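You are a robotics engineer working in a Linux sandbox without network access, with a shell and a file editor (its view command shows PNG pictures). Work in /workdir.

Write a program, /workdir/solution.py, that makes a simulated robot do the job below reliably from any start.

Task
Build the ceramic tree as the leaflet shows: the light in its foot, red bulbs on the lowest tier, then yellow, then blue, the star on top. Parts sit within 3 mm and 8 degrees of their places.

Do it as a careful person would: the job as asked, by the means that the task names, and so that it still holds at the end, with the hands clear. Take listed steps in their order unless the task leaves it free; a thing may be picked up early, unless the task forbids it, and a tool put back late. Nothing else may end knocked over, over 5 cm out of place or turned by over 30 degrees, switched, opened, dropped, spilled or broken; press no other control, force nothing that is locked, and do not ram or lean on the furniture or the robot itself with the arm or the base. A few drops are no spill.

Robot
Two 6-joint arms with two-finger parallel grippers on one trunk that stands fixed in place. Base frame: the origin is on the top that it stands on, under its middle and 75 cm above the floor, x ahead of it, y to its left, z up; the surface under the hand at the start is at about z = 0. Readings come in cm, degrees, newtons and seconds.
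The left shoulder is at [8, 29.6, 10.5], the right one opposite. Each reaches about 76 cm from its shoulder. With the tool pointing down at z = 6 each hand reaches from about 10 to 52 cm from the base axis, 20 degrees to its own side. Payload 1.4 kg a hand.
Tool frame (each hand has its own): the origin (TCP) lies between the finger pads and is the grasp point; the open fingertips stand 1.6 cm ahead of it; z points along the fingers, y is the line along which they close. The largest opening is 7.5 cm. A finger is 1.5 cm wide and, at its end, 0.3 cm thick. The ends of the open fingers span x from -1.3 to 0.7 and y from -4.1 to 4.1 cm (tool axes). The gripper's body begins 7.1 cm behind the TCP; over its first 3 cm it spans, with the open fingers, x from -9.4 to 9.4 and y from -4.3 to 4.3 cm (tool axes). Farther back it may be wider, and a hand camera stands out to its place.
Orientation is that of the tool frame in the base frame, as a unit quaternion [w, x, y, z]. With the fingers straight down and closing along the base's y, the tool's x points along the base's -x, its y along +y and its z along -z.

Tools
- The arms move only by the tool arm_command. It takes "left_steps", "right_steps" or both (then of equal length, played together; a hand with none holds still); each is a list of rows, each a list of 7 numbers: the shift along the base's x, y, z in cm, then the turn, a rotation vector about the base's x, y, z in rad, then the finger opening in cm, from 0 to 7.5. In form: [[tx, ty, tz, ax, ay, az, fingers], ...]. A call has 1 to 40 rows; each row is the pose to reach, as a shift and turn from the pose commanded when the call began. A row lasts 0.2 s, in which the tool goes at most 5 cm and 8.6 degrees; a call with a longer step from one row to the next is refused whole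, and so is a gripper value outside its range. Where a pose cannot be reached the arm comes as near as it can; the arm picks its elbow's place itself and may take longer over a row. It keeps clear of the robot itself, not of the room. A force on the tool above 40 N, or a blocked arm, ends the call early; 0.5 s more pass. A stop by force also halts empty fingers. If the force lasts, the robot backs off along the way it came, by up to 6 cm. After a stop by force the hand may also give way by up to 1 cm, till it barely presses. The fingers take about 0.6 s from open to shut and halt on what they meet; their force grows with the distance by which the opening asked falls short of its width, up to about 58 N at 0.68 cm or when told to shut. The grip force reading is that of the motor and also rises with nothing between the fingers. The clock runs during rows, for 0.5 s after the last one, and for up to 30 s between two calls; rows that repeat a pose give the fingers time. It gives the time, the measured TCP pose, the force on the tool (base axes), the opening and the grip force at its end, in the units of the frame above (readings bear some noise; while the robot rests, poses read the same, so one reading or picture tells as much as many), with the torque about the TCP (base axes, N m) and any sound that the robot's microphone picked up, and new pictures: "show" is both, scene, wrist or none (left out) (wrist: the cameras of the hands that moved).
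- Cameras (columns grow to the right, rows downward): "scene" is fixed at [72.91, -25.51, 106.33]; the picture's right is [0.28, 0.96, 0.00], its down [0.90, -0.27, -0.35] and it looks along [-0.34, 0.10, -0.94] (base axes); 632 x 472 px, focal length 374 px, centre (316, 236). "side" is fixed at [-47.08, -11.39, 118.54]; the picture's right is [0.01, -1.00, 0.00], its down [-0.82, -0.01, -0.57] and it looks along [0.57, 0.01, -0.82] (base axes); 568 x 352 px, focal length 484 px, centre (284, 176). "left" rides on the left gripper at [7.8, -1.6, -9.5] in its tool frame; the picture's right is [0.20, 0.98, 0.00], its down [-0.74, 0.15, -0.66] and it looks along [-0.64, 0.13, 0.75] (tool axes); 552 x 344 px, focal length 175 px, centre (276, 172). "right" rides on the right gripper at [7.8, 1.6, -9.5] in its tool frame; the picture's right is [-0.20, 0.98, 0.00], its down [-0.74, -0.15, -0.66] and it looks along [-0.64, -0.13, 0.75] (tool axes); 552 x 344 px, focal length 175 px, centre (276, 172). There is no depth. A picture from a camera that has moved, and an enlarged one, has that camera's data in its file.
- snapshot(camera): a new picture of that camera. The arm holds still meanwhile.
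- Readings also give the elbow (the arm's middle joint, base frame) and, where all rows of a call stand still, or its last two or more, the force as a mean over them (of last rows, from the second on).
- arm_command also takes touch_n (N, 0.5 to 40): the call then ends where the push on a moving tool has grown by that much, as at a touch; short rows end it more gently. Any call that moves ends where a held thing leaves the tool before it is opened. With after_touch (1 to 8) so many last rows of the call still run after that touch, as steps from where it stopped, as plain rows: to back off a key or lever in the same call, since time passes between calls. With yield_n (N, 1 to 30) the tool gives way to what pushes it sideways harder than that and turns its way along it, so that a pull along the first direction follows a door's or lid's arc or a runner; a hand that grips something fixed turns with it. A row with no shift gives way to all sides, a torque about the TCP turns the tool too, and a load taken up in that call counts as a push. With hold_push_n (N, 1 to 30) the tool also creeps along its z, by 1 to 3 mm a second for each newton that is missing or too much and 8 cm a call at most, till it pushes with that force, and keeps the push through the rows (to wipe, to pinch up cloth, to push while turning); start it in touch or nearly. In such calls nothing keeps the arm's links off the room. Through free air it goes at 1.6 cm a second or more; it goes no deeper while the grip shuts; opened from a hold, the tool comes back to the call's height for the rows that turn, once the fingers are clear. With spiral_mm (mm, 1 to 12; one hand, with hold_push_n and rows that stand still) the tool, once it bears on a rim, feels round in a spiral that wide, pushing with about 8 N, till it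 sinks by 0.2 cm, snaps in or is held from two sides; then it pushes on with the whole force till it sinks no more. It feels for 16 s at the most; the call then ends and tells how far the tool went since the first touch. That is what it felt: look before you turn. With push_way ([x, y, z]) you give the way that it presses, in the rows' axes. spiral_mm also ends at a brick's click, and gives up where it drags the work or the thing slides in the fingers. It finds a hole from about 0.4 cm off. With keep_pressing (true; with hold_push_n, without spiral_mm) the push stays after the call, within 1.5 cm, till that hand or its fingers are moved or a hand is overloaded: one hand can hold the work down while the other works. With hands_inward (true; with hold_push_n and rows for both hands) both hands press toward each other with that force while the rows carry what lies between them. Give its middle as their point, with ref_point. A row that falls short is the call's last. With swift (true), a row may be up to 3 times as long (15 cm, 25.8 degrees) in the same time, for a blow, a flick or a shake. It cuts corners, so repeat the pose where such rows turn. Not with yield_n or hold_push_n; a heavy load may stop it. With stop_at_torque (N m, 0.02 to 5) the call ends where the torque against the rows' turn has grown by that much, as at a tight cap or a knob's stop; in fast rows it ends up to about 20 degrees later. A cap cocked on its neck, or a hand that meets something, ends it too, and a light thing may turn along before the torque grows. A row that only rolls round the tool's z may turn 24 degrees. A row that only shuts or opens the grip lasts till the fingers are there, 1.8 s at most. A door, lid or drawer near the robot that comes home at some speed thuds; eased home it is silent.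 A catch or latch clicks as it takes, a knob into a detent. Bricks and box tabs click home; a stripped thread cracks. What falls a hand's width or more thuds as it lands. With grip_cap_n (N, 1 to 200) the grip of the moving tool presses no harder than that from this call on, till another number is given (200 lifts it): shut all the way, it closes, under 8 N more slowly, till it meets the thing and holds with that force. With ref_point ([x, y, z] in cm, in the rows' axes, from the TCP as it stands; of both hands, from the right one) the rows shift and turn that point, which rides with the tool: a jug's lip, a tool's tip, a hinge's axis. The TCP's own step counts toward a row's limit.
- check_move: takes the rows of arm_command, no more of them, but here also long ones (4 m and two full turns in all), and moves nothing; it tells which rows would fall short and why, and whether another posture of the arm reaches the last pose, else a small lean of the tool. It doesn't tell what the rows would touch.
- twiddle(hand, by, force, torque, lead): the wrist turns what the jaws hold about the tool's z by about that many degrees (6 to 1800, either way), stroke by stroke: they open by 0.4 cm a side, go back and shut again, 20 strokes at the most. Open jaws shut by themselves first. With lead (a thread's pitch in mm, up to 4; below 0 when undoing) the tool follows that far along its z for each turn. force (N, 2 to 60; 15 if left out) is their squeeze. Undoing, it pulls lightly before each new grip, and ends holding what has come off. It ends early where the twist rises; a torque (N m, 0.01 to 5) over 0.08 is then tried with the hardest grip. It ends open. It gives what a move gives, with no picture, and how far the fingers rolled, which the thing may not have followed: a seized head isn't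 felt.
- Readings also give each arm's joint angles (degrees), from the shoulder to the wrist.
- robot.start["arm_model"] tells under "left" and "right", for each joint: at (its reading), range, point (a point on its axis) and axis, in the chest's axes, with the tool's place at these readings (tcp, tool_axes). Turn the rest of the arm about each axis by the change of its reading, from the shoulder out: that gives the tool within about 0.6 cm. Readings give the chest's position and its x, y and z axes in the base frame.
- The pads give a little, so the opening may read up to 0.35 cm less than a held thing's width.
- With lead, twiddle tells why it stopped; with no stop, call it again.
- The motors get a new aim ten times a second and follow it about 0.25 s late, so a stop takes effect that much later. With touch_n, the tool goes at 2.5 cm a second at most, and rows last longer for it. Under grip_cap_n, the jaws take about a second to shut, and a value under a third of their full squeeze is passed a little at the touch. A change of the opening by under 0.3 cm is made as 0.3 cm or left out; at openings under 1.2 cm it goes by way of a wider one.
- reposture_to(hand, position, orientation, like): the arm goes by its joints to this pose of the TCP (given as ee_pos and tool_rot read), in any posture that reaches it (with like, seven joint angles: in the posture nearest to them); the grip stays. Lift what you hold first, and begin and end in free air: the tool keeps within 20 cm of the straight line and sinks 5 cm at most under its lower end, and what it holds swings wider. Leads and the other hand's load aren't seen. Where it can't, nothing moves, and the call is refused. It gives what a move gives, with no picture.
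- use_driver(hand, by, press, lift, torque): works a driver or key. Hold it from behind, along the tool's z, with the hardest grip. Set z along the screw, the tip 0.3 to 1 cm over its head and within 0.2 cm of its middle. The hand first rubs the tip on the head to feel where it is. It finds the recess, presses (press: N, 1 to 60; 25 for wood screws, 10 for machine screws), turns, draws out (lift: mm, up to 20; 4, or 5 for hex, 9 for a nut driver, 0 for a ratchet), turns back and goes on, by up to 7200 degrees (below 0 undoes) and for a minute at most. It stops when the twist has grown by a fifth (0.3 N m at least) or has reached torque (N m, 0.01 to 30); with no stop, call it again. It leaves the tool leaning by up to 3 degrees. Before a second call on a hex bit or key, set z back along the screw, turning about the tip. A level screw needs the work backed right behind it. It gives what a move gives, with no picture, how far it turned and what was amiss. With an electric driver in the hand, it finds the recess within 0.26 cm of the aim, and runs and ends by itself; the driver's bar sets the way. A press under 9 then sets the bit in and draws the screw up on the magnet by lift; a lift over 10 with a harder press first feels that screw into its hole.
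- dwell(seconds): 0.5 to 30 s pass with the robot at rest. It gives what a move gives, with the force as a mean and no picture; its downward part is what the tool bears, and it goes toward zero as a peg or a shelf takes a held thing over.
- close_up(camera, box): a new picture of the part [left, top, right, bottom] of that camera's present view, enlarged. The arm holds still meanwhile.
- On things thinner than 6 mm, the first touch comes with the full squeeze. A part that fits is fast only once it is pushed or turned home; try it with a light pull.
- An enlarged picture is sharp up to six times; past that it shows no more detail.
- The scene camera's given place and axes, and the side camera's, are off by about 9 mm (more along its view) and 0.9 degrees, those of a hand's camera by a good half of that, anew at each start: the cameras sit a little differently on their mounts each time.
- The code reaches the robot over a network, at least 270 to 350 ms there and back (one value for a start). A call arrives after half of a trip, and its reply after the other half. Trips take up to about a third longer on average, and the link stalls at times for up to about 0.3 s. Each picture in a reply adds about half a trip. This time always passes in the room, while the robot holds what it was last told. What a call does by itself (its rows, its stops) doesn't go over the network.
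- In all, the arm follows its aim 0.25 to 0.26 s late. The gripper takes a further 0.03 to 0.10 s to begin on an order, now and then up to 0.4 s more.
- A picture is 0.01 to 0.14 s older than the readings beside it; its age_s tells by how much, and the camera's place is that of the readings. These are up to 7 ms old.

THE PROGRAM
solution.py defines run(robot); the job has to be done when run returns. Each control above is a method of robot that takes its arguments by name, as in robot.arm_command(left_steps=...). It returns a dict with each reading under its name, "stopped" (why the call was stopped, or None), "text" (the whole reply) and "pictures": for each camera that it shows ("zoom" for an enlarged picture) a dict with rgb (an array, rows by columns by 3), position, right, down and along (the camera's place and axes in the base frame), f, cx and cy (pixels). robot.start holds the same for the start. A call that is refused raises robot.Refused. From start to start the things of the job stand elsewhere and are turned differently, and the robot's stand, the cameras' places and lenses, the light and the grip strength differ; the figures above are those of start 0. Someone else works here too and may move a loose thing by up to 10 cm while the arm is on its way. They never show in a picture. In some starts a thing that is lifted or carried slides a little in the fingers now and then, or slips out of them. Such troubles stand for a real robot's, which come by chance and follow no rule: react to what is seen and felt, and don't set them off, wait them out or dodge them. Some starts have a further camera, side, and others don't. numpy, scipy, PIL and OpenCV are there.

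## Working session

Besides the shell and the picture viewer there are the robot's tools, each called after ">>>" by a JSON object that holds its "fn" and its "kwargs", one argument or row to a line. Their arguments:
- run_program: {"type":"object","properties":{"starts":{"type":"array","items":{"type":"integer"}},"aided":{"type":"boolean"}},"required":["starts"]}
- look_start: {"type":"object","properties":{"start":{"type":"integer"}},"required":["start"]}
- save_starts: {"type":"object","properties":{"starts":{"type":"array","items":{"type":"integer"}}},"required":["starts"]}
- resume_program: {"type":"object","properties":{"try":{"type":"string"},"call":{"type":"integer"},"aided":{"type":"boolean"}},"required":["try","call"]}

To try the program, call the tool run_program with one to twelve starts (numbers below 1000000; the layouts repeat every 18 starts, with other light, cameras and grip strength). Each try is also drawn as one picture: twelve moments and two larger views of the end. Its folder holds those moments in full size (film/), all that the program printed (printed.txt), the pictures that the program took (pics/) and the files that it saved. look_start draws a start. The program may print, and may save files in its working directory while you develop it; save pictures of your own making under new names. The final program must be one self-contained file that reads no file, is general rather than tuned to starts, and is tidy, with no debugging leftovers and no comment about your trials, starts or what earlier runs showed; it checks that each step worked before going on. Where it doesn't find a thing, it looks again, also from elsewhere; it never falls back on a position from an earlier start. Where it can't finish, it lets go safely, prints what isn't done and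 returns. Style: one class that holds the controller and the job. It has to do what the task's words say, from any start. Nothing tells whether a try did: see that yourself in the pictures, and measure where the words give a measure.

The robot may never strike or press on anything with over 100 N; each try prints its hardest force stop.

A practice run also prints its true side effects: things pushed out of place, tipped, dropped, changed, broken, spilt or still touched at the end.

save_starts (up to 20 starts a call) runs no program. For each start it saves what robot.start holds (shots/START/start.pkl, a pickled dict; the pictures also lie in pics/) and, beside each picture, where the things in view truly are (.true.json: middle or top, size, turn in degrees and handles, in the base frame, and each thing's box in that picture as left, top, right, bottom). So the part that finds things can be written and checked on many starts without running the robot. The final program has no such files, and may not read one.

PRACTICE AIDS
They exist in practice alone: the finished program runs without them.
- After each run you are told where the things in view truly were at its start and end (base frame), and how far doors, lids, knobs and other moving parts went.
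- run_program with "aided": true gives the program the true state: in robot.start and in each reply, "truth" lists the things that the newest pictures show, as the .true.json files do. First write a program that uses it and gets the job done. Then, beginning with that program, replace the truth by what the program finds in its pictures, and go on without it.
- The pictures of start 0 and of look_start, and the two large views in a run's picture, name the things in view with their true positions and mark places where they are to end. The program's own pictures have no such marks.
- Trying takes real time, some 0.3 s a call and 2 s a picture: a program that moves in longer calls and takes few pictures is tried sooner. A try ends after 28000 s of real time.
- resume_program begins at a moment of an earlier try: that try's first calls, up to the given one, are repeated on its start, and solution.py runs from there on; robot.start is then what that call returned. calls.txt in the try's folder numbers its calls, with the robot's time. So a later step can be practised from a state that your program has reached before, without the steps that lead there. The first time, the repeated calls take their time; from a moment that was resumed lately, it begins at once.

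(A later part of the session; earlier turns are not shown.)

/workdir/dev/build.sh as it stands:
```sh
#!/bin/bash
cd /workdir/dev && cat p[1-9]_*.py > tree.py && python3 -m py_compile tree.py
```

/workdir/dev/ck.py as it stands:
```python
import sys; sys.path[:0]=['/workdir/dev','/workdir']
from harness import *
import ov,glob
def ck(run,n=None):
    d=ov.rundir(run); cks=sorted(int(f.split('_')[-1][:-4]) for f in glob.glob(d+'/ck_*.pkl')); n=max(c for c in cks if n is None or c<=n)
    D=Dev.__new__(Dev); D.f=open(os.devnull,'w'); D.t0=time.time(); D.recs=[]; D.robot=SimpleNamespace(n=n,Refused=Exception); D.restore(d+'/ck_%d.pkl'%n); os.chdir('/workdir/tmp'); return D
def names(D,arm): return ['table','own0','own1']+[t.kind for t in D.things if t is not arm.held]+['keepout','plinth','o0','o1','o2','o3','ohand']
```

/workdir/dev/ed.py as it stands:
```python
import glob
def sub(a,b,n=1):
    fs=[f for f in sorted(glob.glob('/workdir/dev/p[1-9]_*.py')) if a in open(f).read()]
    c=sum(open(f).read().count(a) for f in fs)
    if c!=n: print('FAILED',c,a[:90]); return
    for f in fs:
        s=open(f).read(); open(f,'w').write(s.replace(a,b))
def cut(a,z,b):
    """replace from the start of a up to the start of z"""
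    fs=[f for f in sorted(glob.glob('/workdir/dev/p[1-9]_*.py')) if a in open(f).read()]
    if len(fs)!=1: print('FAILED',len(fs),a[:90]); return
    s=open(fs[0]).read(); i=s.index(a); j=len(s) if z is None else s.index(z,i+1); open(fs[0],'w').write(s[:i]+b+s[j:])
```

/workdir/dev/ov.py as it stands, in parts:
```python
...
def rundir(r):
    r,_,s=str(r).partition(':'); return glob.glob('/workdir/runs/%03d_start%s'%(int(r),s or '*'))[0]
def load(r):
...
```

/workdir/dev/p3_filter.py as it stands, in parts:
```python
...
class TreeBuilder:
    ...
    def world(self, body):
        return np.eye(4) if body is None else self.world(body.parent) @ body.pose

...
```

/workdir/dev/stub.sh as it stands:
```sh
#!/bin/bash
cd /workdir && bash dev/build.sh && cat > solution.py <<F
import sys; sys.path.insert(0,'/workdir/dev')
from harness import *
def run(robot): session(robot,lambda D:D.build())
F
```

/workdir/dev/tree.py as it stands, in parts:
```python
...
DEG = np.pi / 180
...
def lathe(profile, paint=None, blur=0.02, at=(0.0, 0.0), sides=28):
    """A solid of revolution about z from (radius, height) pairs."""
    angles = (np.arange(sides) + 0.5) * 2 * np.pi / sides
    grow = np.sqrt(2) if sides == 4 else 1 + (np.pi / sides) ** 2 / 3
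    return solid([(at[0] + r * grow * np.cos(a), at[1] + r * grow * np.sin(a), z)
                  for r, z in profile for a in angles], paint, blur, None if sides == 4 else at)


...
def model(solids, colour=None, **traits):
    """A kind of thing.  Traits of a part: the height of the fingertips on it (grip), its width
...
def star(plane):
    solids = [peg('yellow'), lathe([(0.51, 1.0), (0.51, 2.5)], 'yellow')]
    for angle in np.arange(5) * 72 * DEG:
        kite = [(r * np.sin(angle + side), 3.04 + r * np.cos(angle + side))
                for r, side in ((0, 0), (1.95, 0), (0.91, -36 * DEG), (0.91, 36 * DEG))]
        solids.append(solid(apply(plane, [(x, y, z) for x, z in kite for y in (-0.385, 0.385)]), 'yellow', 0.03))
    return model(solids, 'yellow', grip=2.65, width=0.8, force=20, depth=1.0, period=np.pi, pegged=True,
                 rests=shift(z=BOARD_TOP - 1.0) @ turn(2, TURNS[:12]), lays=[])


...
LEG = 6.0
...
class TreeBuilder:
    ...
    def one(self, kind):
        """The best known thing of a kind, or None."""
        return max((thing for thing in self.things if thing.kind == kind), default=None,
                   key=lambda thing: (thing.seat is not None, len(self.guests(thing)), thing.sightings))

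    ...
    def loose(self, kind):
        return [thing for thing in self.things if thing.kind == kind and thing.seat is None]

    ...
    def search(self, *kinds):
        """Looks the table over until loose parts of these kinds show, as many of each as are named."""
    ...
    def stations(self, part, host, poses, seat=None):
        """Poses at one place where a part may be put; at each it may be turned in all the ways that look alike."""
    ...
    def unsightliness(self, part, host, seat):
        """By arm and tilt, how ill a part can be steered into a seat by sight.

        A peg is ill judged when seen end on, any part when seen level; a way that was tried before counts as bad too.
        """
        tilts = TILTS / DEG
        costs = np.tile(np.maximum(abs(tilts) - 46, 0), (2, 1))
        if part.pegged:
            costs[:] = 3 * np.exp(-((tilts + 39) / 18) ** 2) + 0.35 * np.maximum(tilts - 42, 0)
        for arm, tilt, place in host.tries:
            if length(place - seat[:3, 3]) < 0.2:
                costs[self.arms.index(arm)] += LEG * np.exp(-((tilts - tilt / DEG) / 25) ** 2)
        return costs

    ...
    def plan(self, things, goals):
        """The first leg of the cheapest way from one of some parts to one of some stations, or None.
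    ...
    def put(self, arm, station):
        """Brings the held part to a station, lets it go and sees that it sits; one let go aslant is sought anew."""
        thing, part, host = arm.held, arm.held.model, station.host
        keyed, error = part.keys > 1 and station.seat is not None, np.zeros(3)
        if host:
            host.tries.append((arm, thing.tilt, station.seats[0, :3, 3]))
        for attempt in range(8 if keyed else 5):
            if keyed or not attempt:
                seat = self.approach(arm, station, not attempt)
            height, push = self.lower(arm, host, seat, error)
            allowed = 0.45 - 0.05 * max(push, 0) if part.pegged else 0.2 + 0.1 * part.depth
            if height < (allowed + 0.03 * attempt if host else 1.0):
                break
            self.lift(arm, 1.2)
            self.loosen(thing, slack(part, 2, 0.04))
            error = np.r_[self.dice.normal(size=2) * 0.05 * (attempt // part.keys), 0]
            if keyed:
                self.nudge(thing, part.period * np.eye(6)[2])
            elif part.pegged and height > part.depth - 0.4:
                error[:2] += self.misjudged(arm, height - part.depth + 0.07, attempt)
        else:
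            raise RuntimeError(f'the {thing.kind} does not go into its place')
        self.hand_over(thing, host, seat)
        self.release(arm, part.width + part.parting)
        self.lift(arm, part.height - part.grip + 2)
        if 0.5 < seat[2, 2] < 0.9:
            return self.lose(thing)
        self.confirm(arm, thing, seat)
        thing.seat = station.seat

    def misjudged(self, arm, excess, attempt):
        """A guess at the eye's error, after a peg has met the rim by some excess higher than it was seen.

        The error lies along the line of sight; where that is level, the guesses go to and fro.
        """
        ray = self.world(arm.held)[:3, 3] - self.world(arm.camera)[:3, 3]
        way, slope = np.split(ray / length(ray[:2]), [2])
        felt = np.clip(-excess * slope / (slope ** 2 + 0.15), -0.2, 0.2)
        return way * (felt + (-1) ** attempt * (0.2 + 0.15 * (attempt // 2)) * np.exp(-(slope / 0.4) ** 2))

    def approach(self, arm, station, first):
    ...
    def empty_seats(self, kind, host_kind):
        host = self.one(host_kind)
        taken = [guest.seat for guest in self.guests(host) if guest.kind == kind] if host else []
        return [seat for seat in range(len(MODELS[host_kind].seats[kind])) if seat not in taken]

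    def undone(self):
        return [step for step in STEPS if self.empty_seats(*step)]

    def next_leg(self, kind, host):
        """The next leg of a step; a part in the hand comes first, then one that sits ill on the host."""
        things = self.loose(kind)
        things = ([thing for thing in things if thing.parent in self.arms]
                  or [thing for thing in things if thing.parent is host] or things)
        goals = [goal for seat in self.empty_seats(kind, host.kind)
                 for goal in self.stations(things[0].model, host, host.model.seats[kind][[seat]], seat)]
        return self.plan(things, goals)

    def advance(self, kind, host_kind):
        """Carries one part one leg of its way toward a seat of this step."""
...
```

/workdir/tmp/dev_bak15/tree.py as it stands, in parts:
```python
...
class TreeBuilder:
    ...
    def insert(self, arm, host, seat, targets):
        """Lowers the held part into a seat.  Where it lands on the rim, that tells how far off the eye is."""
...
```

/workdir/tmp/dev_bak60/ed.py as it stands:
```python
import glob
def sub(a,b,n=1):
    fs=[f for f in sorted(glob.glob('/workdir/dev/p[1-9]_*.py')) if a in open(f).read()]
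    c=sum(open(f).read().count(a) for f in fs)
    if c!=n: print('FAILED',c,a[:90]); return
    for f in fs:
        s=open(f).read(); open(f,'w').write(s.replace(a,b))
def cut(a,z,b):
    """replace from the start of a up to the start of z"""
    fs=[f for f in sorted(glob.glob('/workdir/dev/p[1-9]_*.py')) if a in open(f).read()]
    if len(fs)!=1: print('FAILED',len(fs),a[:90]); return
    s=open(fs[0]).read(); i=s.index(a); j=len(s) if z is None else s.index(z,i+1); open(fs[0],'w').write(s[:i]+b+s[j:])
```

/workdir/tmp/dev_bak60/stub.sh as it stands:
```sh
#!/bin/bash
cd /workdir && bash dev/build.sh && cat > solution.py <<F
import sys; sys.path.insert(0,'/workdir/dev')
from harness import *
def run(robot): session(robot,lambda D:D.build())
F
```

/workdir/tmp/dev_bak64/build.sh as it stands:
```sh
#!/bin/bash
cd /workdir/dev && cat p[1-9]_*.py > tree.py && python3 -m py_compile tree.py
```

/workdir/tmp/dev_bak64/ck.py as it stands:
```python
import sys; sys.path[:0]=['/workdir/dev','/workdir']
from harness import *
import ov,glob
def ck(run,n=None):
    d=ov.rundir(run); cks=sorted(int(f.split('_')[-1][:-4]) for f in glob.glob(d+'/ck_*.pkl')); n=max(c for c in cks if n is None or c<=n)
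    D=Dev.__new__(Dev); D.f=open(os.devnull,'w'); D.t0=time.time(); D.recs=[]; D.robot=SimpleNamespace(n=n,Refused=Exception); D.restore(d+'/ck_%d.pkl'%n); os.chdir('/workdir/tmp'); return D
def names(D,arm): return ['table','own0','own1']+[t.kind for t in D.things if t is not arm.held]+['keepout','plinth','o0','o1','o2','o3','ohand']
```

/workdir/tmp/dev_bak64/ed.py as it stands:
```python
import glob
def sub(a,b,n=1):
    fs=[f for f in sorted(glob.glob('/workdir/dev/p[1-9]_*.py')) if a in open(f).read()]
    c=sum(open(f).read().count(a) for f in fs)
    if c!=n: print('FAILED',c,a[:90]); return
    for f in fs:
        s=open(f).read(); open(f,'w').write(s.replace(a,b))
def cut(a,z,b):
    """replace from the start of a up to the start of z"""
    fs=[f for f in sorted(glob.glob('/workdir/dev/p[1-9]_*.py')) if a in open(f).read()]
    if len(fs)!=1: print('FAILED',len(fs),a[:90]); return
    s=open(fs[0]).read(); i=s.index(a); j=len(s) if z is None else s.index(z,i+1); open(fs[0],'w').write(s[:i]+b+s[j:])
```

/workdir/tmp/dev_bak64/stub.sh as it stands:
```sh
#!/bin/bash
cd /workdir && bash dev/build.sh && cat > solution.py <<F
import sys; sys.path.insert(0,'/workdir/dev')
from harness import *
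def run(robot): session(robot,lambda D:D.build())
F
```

View /workdir/tmp/m.png

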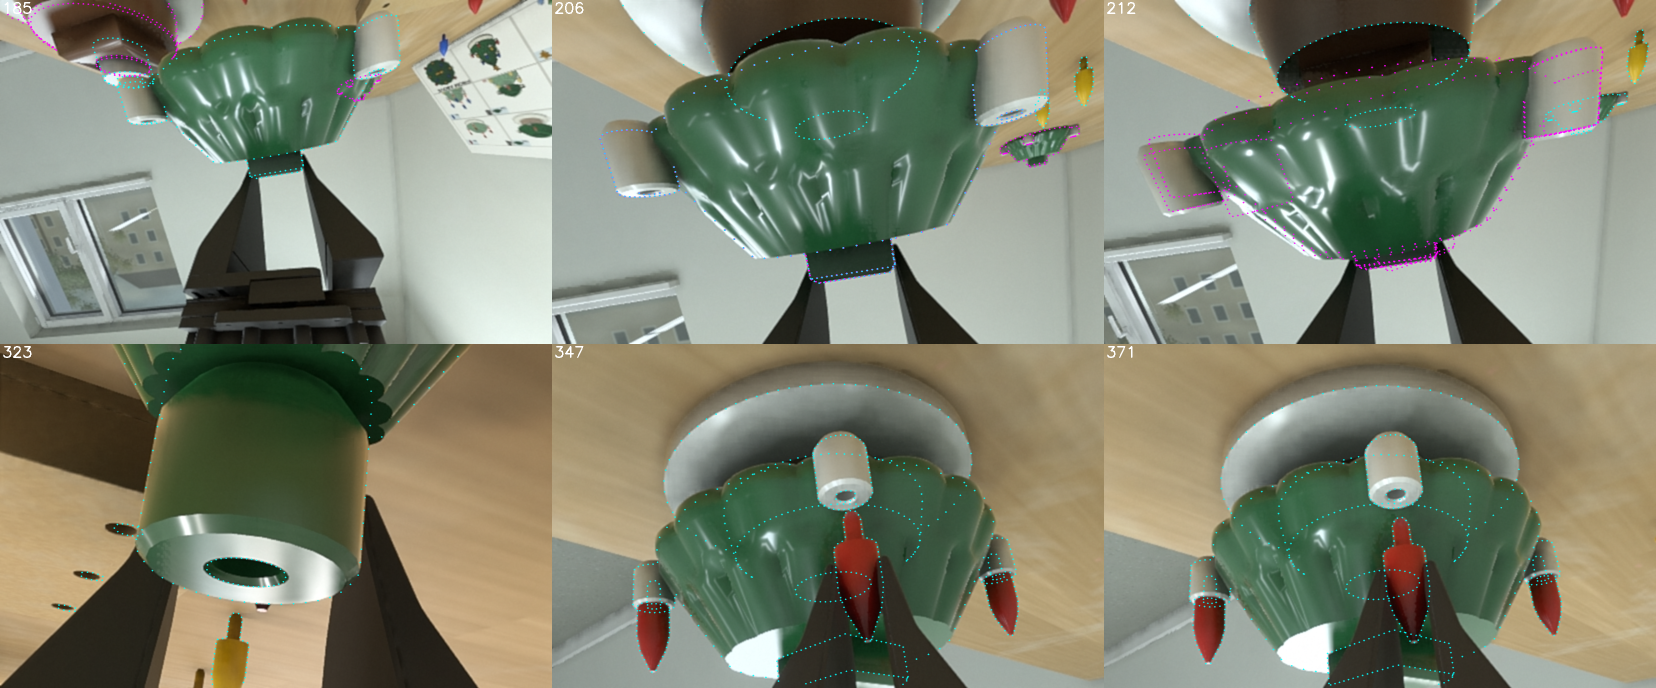

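```bash
cd /workdir; cat > tmp/retry.py <<'E'
import re,glob,pickle,sys,numpy as np
sys.path.insert(0,'/workdir/dev')
np.set_printoptions(precision=2,suppress=True,linewidth=200)
tot=0; seqs=[]
for f in sorted(glob.glob('runs/0[3-9][0-9]_start*/dbg.txt')):
    if int(f[5:8]) not in map(int,sys.argv[1:]): continue
    recs={r['n']:r for r in pickle.load(open(f.replace('dbg.txt','recs.pkl'),'rb'))}
    cur=None
    for l in open(f):
        m=re.search(r'PLAN (\w+ bulb|star) \[.*?\] (\w+) tilt (-?\d+) cost (\S+) -> (\w+).*\[(.*?)\]',l)
        if ' PLAN ' in l or 'AUDIT' in l: cur=None
        if m and m[5]!='table': cur=dict(run=f[5:8]+':'+f[14:-8],n=l.split()[0],kind=m[1],tilt=int(m[3]),seat=np.array(m[6].split(),float),tries=[]); seqs.append(cur)
        m=re.search(r'REL (aligned|down) \[(.*?)\]',l)
        if m and cur:
            v=np.array(m[2].split(),float)
            if m[1]=='aligned':
                n=int(l.split()[0]); r=recs.get(n) or recs[max(k for k in recs if k<=n)]; ray=cur['seat']+[0,0,1.5]-r['eye'][:3,3]; ray/=np.linalg.norm(ray[:2]); cur['slope']=ray[2]
                cur['tries'].append([v[:2]@ray[:2],v[1]*ray[0]-v[0]*ray[1],np.nan])
            elif cur['tries']: cur['tries'][-1][2]=v[2]
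seqs=[s for s in seqs if s['tries']]
print(len(seqs),'puts; tries histogram',np.bincount([len(s['tries']) for s in seqs]))
for s in seqs:
    if len(s['tries'])>1: print(s['run'],s['n'],s['kind'][:4],s['tilt'],'%.2f'%s['slope'],' '.join('(%.2f %.2f|%.2f)'%tuple(t) for t in s['tries']))
E
python3 tmp/retry.py 45 46 60 64
```

```text
603 puts; tries histogram [  0 522  66   8   2   5]
045:101 127 red  7 -1.19 (-0.07 0.02|0.84) (0.15 -0.00|0.76) (0.14 -0.06|0.02)
045:101 327 blue 30 -0.59 (-0.02 0.06|0.93) (0.16 0.01|0.02)
045:102 109 red  15 -1.00 (0.07 0.05|0.89) (0.16 0.02|0.01)
045:102 435 blue 38 -0.51 (-0.04 -0.01|0.59) (-0.01 0.04|-0.06)
045:102 500 star 45 -0.29 (-0.07 0.01|1.00) (-0.22 -0.09|0.04)
045:103 404 blue 52 -0.10 (-0.03 0.08|1.17) (-0.28 -0.02|1.19) (-0.26 -0.24|1.17) (-0.19 0.11|1.17) (-0.19 -0.14|1.14)
045:103 542 star 45 -0.30 (0.00 0.00|1.03) (-0.25 -0.06|0.02)
045:104 318 blue 38 -0.44 (0.00 0.05|0.94) (0.05 0.06|-0.08)
045:105 437 star 45 -0.27 (0.04 0.03|1.03) (-0.32 -0.06|0.04)
045:106 172 red  22 -0.81 (0.03 -0.07|0.52) (0.08 0.03|-0.03)
045:107 334 blue 30 -0.62 (-0.05 -0.05|0.92) (0.11 0.04|-0.03)
045:107 444 star 38 -0.46 (-0.04 0.04|1.04) (-0.28 -0.03|0.19)
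045:98 112 red  15 -0.98 (-0.07 -0.03|0.36) (-0.09 0.04|-0.05)
045:98 230 yell 22 -0.78 (-0.00 -0.06|0.85) (0.13 0.08|0.05)
045:99 244 yell 22 -0.85 (-0.02 -0.03|1.05) (0.04 0.05|-0.02)
045:99 273 yell 45 -0.34 (0.07 0.12|1.06) (-0.09 0.03|0.13)
046:110 188 red  7 -1.31 (0.10 -0.02|0.82) (0.19 0.00|0.01)
046:110 400 blue -22 -6.17 (-0.05 0.02|0.93) (0.03 0.06|0.05)
046:110 469 star 38 -0.49 (-0.03 -0.07|1.01) (-0.18 0.06|0.03)
046:111 415 blue 30 -0.64 (0.03 0.09|0.89) (0.08 -0.03|-0.03)
046:111 445 blue 30 -0.66 (-0.05 0.02|0.92) (0.14 0.03|0.91) (0.15 0.00|0.89) (-0.09 0.01|0.89) (0.11 -0.00|0.89)
046:111 495 blue 99 -0.61 (0.01 0.11|0.94) (0.06 -0.01|-0.04)
046:111 650 star 38 -0.40 (0.05 0.01|1.44) (-0.32 0.05|1.46) (-0.17 0.14|1.38) (-0.49 0.07|0.43)
046:112 453 star 45 -0.28 (-0.07 0.04|1.04) (-0.26 0.02|0.05)
046:114 208 red  22 -0.80 (0.04 -0.01|0.45) (-0.03 -0.05|-0.10)
046:114 253 red  38 -0.43 (-0.08 -0.06|0.90) (0.00 -0.02|-0.07)
046:114 380 yell 30 -0.58 (0.08 -0.09|0.99) (-0.04 -0.08|0.93) (0.08 0.03|-0.05)
046:117 431 star 45 -0.33 (0.01 0.07|1.08) (-0.30 -0.07|0.03)
046:127 143 red  15 -1.04 (-0.06 -0.12|0.43) (-0.07 0.03|0.40) (-0.05 -0.04|-0.03)
046:128 145 red  22 -0.70 (-0.09 -0.01|0.62) (-0.02 -0.02|0.01)
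046:129 107 red  15 -0.94 (-0.03 0.10|0.42) (-0.04 0.03|0.04)
046:129 302 yell 68 0.03 (0.07 -0.10|0.96) (-0.26 0.08|-0.05)
046:129 409 blue 30 -0.59 (-0.00 0.04|0.90) (0.12 0.08|0.19)
060:134 313 blue 22 -0.75 (0.08 -0.01|0.28) (-0.01 0.06|0.28)
060:135 200 yell 22 -0.84 (0.06 -0.03|0.91) (0.11 -0.02|-0.05)
060:135 440 star 45 -0.38 (0.05 -0.02|1.02) (-0.17 -0.05|0.01)
060:136 179 red  22 -0.80 (0.04 -0.03|0.88) (0.10 0.02|0.03)
060:136 506 star 45 -0.36 (-0.02 -0.07|1.04) (-0.26 -0.01|0.03)
060:138 199 red  22 -0.74 (-0.07 -0.02|0.59) (0.04 0.01|0.00)
060:138 494 star 45 -0.30 (0.03 0.08|1.05) (-0.27 0.05|0.07)
060:139 276 yell 22 -0.84 (-0.02 -0.07|0.95) (0.11 0.06|-0.05)
060:140 232 yell 15 -0.91 (0.03 -0.00|1.02) (-0.02 0.00|0.03)
060:140 403 star 45 -0.27 (0.00 0.02|1.06) (-0.22 -0.03|0.04)
060:142 256 yell 22 -0.77 (0.04 0.06|0.86) (0.09 -0.06|-0.01)
060:142 452 star 38 -0.46 (0.01 0.10|1.01) (-0.17 -0.10|0.02)
060:143 124 red  22 -0.78 (-0.07 0.02|0.63) (-0.01 -0.03|0.66) (0.03 0.05|-0.08)
060:143 344 blue 30 -0.59 (-0.02 0.10|0.87) (0.10 -0.03|0.02)
060:149 232 red  7 -1.31 (-0.10 -0.02|0.59) (-0.01 -0.05|0.05)
064:144 205 red  15 -0.95 (0.01 -0.13|1.00) (-0.06 -0.04|0.15)
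064:144 546 star 45 -0.33 (0.05 0.03|1.07) (-0.26 0.10|0.04)
064:145 358 blue 22 -0.80 (0.08 -0.02|0.92) (0.09 -0.01|-0.02)
064:145 387 blue 45 -0.26 (-0.07 -0.02|0.95) (-0.07 -0.04|0.06)
064:146 106 red  15 -0.95 (-0.06 0.04|0.46) (0.03 0.01|0.02)
064:146 350 blue 22 -0.79 (-0.00 -0.06|1.01) (-0.03 0.05|0.12)
064:147 381 blue 30 -0.63 (-0.01 -0.02|0.42) (0.11 -0.00|-0.03)
064:147 420 blue 30 -0.66 (-0.04 0.01|0.94) (0.04 -0.06|-0.03)
064:147 473 star 45 -0.32 (-0.06 0.06|1.05) (-0.31 0.06|0.07)
064:148 164 red  15 -0.96 (-0.03 -0.06|0.47) (0.01 -0.01|0.06)
064:148 385 blue 22 -0.85 (-0.06 -0.04|0.98) (0.03 0.05|0.98) (0.07 0.07|0.93) (0.14 0.09|0.92) (0.09 -0.11|0.91)
064:148 423 blue 99 -0.78 (-0.01 -0.02|0.92) (0.11 -0.03|-0.12)
064:148 439 blue 22 -0.79 (-0.03 -0.04|1.02) (-0.02 0.03|-0.02)
064:148 466 blue 22 -0.52 (-0.05 0.02|0.88) (0.05 -0.02|0.89) (-0.00 -0.04|0.92) (0.06 0.01|0.94) (0.15 -0.16|0.96)
064:148 511 blue 99 -0.53 (-0.05 0.05|0.93) (0.02 -0.02|0.91) (0.20 -0.02|-0.00)
064:151 186 yell 22 -0.82 (-0.05 0.00|0.59) (-0.06 0.04|0.82) (0.13 0.15|-0.08)
064:153 110 red  7 -1.12 (-0.05 0.01|0.53) (0.02 -0.02|0.20)
064:153 159 red  7 -1.24 (0.02 0.05|0.72) (0.27 -0.02|-0.15)
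064:153 278 yell -15 -2.56 (-0.10 -0.04|0.81) (0.08 -0.04|-0.10)
064:154 321 yell 7 -1.27 (-0.08 -0.06|0.94) (0.03 -0.07|0.01)
064:154 446 blue 22 -0.78 (0.02 0.05|0.72) (0.24 -0.03|0.09)
064:154 494 blue 15 -1.03 (0.01 -0.04|0.93) (0.05 -0.02|-0.10)
064:157 277 yell 22 -0.71 (0.07 -0.05|0.98) (0.08 -0.11|1.00) (-0.01 -0.01|-0.06)
064:157 472 blue 52 -0.19 (0.06 0.05|1.07) (-0.26 0.09|1.10) (0.16 0.04|1.11) (-0.41 -0.01|0.03)
064:157 540 blue -60 -3.52 (0.11 0.05|0.76) (0.36 0.10|0.07)
064:157 608 star 45 -0.34 (-0.04 0.01|1.06) (-0.28 0.02|0.04)
064:159 320 blue 38 -0.39 (0.05 -0.06|0.99) (-0.03 -0.01|0.96) (0.14 0.00|-0.07)
064:159 440 star 45 -0.31 (0.03 -0.04|1.02) (-0.26 0.05|0.03)
064:167 268 red  7 -1.14 (0.01 0.03|0.54) (-0.02 -0.04|-0.00)
064:167 324 red  30 -0.61 (0.04 0.08|0.79) (0.24 -0.02|0.74) (0.29 -0.02|0.81) (0.21 0.03|0.74) (0.42 0.02|0.76)
064:167 697 blue 30 -0.56 (-0.04 0.07|0.97) (0.01 -0.02|-0.04)
064:167 722 blue 15 -0.94 (0.03 0.03|0.88) (0.08 0.04|0.03)
064:167 838 star 38 -0.46 (0.01 0.04|1.04) (-0.22 0.09|0.01)
```

```bash
cd /workdir; cat >> tmp/retry.py <<'E'
print('---')
for k in ('red bulb','yellow bulb','blue bulb','star'):
    S=[s for s in seqs if s['kind']==k]; one=[s for s in S if len(s['tries'])==1]
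    a=np.array([s['tries'][0]+[s['slope']] for s in one]); print(k,len(S),len(one),'mean',np.nanmean(a,0),'sd',np.nanstd(a,0))
print([(s['tilt'],round(s['slope'],2),round(s['tries'][0][0],2),s['tries'][0][2]) for s in seqs if s['kind']=='star' and len(s['tries'])==1])
E
python3 tmp/retry.py 45 46 60 64 | sed -n '/---/,$p' | sed 's/np.float64//g'; grep -h -A14 "PLAN star" runs/064_start159/dbg.txt | tail -3;  grep -E "pic.*star.*tip|pic.*tip.*star" runs/064_start159/dbg.txt | tail -8 | cut -c1-120
```

```text
---
red bulb 190 169 mean [ 0.    0.   -0.01 -1.09] sd [0.05 0.05 0.05 0.61]
yellow bulb 187 174 mean [ 0.   -0.    0.02 -0.91] sd [0.05 0.05 0.09 0.72]
blue bulb 185 156 mean [ 0.01  0.    0.02 -0.73] sd [0.04 0.05 0.07 0.66]
star 41 23 mean [-0.03  0.01  0.01 -0.44] sd [0.04 0.04 0.03 0.08]
[(45, (-0.28), (-0.11), (0.04)), (38, (-0.46), (-0.06), (-0.0)), (45, (-0.3), (-0.09), (-0.0)), (38, (-0.5), (0.02), (-0.01)), (45, (-0.3), (-0.01), (0.03)), (38, (-0.53), (-0.01), (0.0)), (38, (-0.51), (-0.08), (-0.0)), (38, (-0.54), (0.0), (-0.05)), (38, (-0.47), (-0.0), (-0.01)), (38, (-0.48), (0.03), (-0.01)), (38, (-0.47), (-0.02), (0.02)), (38, (-0.43), (-0.05), (-0.01)), (38, (-0.48), (-0.06), (0.01)), (38, (-0.47), (-0.02), (0.01)), (38, (-0.52), (-0.03), (0.0)), (45, (-0.38), (-0.06), (0.01)), (38, (-0.48), (-0.01), (-0.03)), (38, (-0.5), (0.06), (-0.01)), (38, (-0.45), (-0.07), (0.06)), (45, (-0.38), (-0.08), (0.08)), (38, (-0.43), (-0.03), (-0.0)), (38, (-0.53), (0.01), (0.03)), (45, (-0.31), (-0.11), (0.05))]
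 452  1239   route right [ 39.3 -21.9  29. ] [  2.  -0.  74.  71. -33. -38.] miss [ 0.03 -0.13  0.04]
 453  1241   pic right f234 tip:0.67/1 star:0.92/0 blue:1.00/0 blue:1.00/0 0.1s
 454  1247   alight [ 0.03  0.08 -3.7 ] miss [-0.1   0.07 -0.18] F [ 1. -0.  0.] w 0.76
 442  1207   pic right f174 star:0.94/0 large:0.95/0 foot:0.84/0 medium:0.68/1 !small:0.57/1 tip:0.90/0 yellow:0.85/0 ye
 453  1241   pic right f234 tip:0.67/1 star:0.92/0 blue:1.00/0 blue:1.00/0 0.1s
 455  1249   pic right f442 tip:0.90/2 star:0.94/0 blue:0.92/0 0.1s
 457  1254   pic right f432 tip:0.85/1 star:0.98/0 blue:0.92/0 0.1s
 461  1272   pic right f449 tip:0.92/1 star:0.98/0 blue:0.91/1 0.1s
 463  1278   pic right f436 tip:0.93/1 star:0.96/0 blue:0.92/0 0.2s
 467  1293   pic right f487 star:0.93/0 tip:0.83/1 blue:0.94/0 0.3s
 470  1301   pic side f1583 large:0.82/1 medium:0.90/0 small:0.90/0 tip:0.74/1 star:0.98/0 yellow:1.00/0 yellow:1.00/0 r
```

```bash
cd /workdir; python3 - <<'E'
import json,glob
seen=set()
for f in sorted(glob.glob('shots/*/pics/*.true.json'))[:6]:
    d=json.load(open(f)); L=d if isinstance(d,list) else d.get('things',d)
    for t in L:
        if t['name'] not in seen and ('star' in t['name'] or 'tip' in t['name'] or 'blue' in t['name']): seen.add(t['name']); print({k:v for k,v in t.items() if k!='box'})
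E
```

```text
{'name': 'blue peg bulb', 'centre': [46.8, -13.5, 1.9], 'size': [1.2, 1.2, 3.7], 'yaw': -90.0, 'tilt': 0, 'foot_top_z': [0.0, 3.7]}
{'name': 'tree tip', 'centre': [39.2, -3.2, 2.6], 'size': [5.8, 5.8, 5.1], 'yaw': -45.0, 'tilt': 0, 'foot_top_z': [0.0, 5.1]}
{'name': 'gold star', 'centre': [20.3, -1.6, 3.3], 'size': [3.8, 1.1, 5.1], 'yaw': 43.0, 'tilt': 0, 'foot_top_z': [0.7, 5.8]}
```

```bash
cd /workdir/dev; python3 - <<'E'
from ed import *
sub("lathe([(0.51, 1.0), (0.51, 2.5)], 'yellow')","lathe([(0.52, 1.0), (0.52, 2.5)], 'yellow')")
sub("3.04 + r * np.cos(angle + side)","3.09 + r * np.cos(angle + side)")
sub("((0, 0), (1.95, 0), (0.91, -36 * DEG), (0.91, 36 * DEG))","((0, 0), (1.99, 0), (0.93, -36 * DEG), (0.93, 36 * DEG))")
sub("for y in (-0.385, 0.385)]","for y in (-0.39, 0.39)]")
sub("""        for attempt in range(8 if keyed else 5):
""","""        for attempt in range(8 if keyed else 6 if part.pegged else 5):
""")
sub("""            error = np.r_[self.dice.normal(size=2) * 0.05 * (attempt // part.keys), 0]
""","""            error = np.r_[self.dice.normal(size=2) * (0.02 if part.pegged else 0.05) * (attempt // part.keys), 0]
""")
sub("self.misjudged(arm, height - part.depth + 0.07, attempt)","self.misjudged(arm, height - part.depth + 0.05, attempt)")
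sub("""        The error lies along the line of sight; where that is level, the guesses go to and fro.
""","""        The error lies along the line of sight; the guesses go to and fro, the wider the more level that is.
""")
sub("""        felt = np.clip(-excess * slope / (slope ** 2 + 0.15), -0.2, 0.2)
        return way * (felt + (-1) ** attempt * (0.2 + 0.15 * (attempt // 2)) * np.exp(-(slope / 0.4) ** 2))
""","""        felt = np.clip(-excess * slope / (slope ** 2 + 0.12), -0.35, 0.35)
        return way * (felt + (-1) ** attempt * (0.2 * np.exp(-(slope / 0.35) ** 2) + 0.13 * ((attempt + 1) // 2)))
""")
sub("""        things = self.loose(kind)
        things = ([thing for thing in things if thing.parent in self.arms]
                  or [thing for thing in things if thing.parent is host] or things)
        goals = [goal for seat in self.empty_seats(kind, host.kind)
                 for goal in self.stations(things[0].model, host, host.model.seats[kind][[seat]], seat)]
        return self.plan(things, goals)
""","""        things = self.loose(kind)
        things = [thing for thing in things if thing.parent in self.arms] or things
        goals = [goal for seat in self.empty_seats(kind, host.kind)
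                 for goal in self.stations(things[0].model, host, host.model.seats[kind][[seat]], seat)]
        pressing = [thing for thing in things if thing.parent is host or self.world(thing)[2, 2] < 0.5]
        leg = self.plan(pressing, goals) if pressing and len(things) > len(pressing) else None
        return leg if leg and leg.cost < 4 * LEG else self.plan(things, goals)
""")
sub("""a part in the hand comes first, then one that sits ill on the host.\"\"\"""","""a part in the hand comes first, then one that sits ill or lies on its side.\"\"\"""")
E
bash build.sh; cd ..; cat > tmp/t4.py <<'E'
import sys; sys.path.insert(0,'/workdir/dev')
from ck import *
import glob
for r in ('64:153','64:147','64:154','64:157','64:150'):
  for n in sorted(int(f.split('_')[-1][:-4]) for f in glob.glob(ov.rundir(r)+'/ck_*.pkl')):
    D=ck(r,n)
    if not D.undone(): continue
    kind,h=D.undone()[0]
    if any(D.world(t)[2,2]<0.5 for t in D.loose(kind)) and n<470:
        l=D.next_leg(kind,D.one(h)); print(r,n,kind,len(D.loose(kind)),l and ('lying' if D.world(l.thing)[2,2]<0.5 else 'up',l.arm.name,round(l.cost,1),l.tilt and round(l.tilt/DEG),getattr(l.station.host,'kind',None)))
E
OMP_NUM_THREADS=1 python3 tmp/t4.py
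```

```text
64:153 331 blue bulb 4 ('lying', 'left', np.float64(17.4), -75, None)
64:153 352 blue bulb 3 ('lying', 'left', np.float64(17.4), -75, None)
64:153 371 blue bulb 2 ('lying', 'left', np.float64(17.5), -75, None)
64:153 392 blue bulb 1 ('lying', 'left', np.float64(31.1), -75, None)
64:153 413 blue bulb 1 ('lying', 'left', np.float64(19.8), 68, 'small tier')
64:153 444 blue bulb 1 ('lying', 'left', np.float64(24.6), -38, 'board')
64:153 467 blue bulb 1 ('lying', 'right', np.float64(31.0), -45, 'board')
64:147 207 yellow bulb 4 ('lying', 'left', np.float64(10.5), -68, 'medium tier')
64:147 224 yellow bulb 3 ('lying', 'left', np.float64(10.3), -68, 'medium tier')
64:147 247 yellow bulb 2 ('lying', 'left', np.float64(17.8), -75, None)
64:147 268 yellow bulb 1 ('lying', 'left', np.float64(18.0), -75, None)
64:147 289 yellow bulb 1 ('lying', 'right', np.float64(6.8), -68, 'medium tier')
64:154 275 yellow bulb 4 ('lying', 'left', np.float64(17.5), 112, None)
64:154 298 yellow bulb 3 ('lying', 'left', np.float64(17.5), 105, None)
64:154 321 yellow bulb 2 ('lying', 'left', np.float64(17.5), 105, None)
64:154 350 yellow bulb 1 ('lying', 'left', np.float64(17.6), 105, None)
64:154 367 yellow bulb 1 ('lying', 'right', np.float64(6.9), -68, 'medium tier')
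64:157 402 blue bulb 4 ('lying', 'left', np.float64(6.7), -68, 'small tier')
64:157 425 blue bulb 3 ('lying', 'left', np.float64(6.7), -68, 'small tier')
64:157 444 blue bulb 2 ('lying', 'left', np.float64(8.3), -60, 'small tier')
```

```bash
cd /workdir/dev; python3 - <<'E'
from ed import *
sub("0.35 * np.maximum(tilts - 42, 0)","0.5 * np.maximum(tilts - 43, 0)")
E
cd ..; bash dev/stub.sh; awk 'length>120{print FILENAME": "FNR}' dev/p*.py; rm -rf tmp/dev_bak65; cp -r dev tmp/dev_bak65
```

```text
dev/p4_vision.py: 266
```

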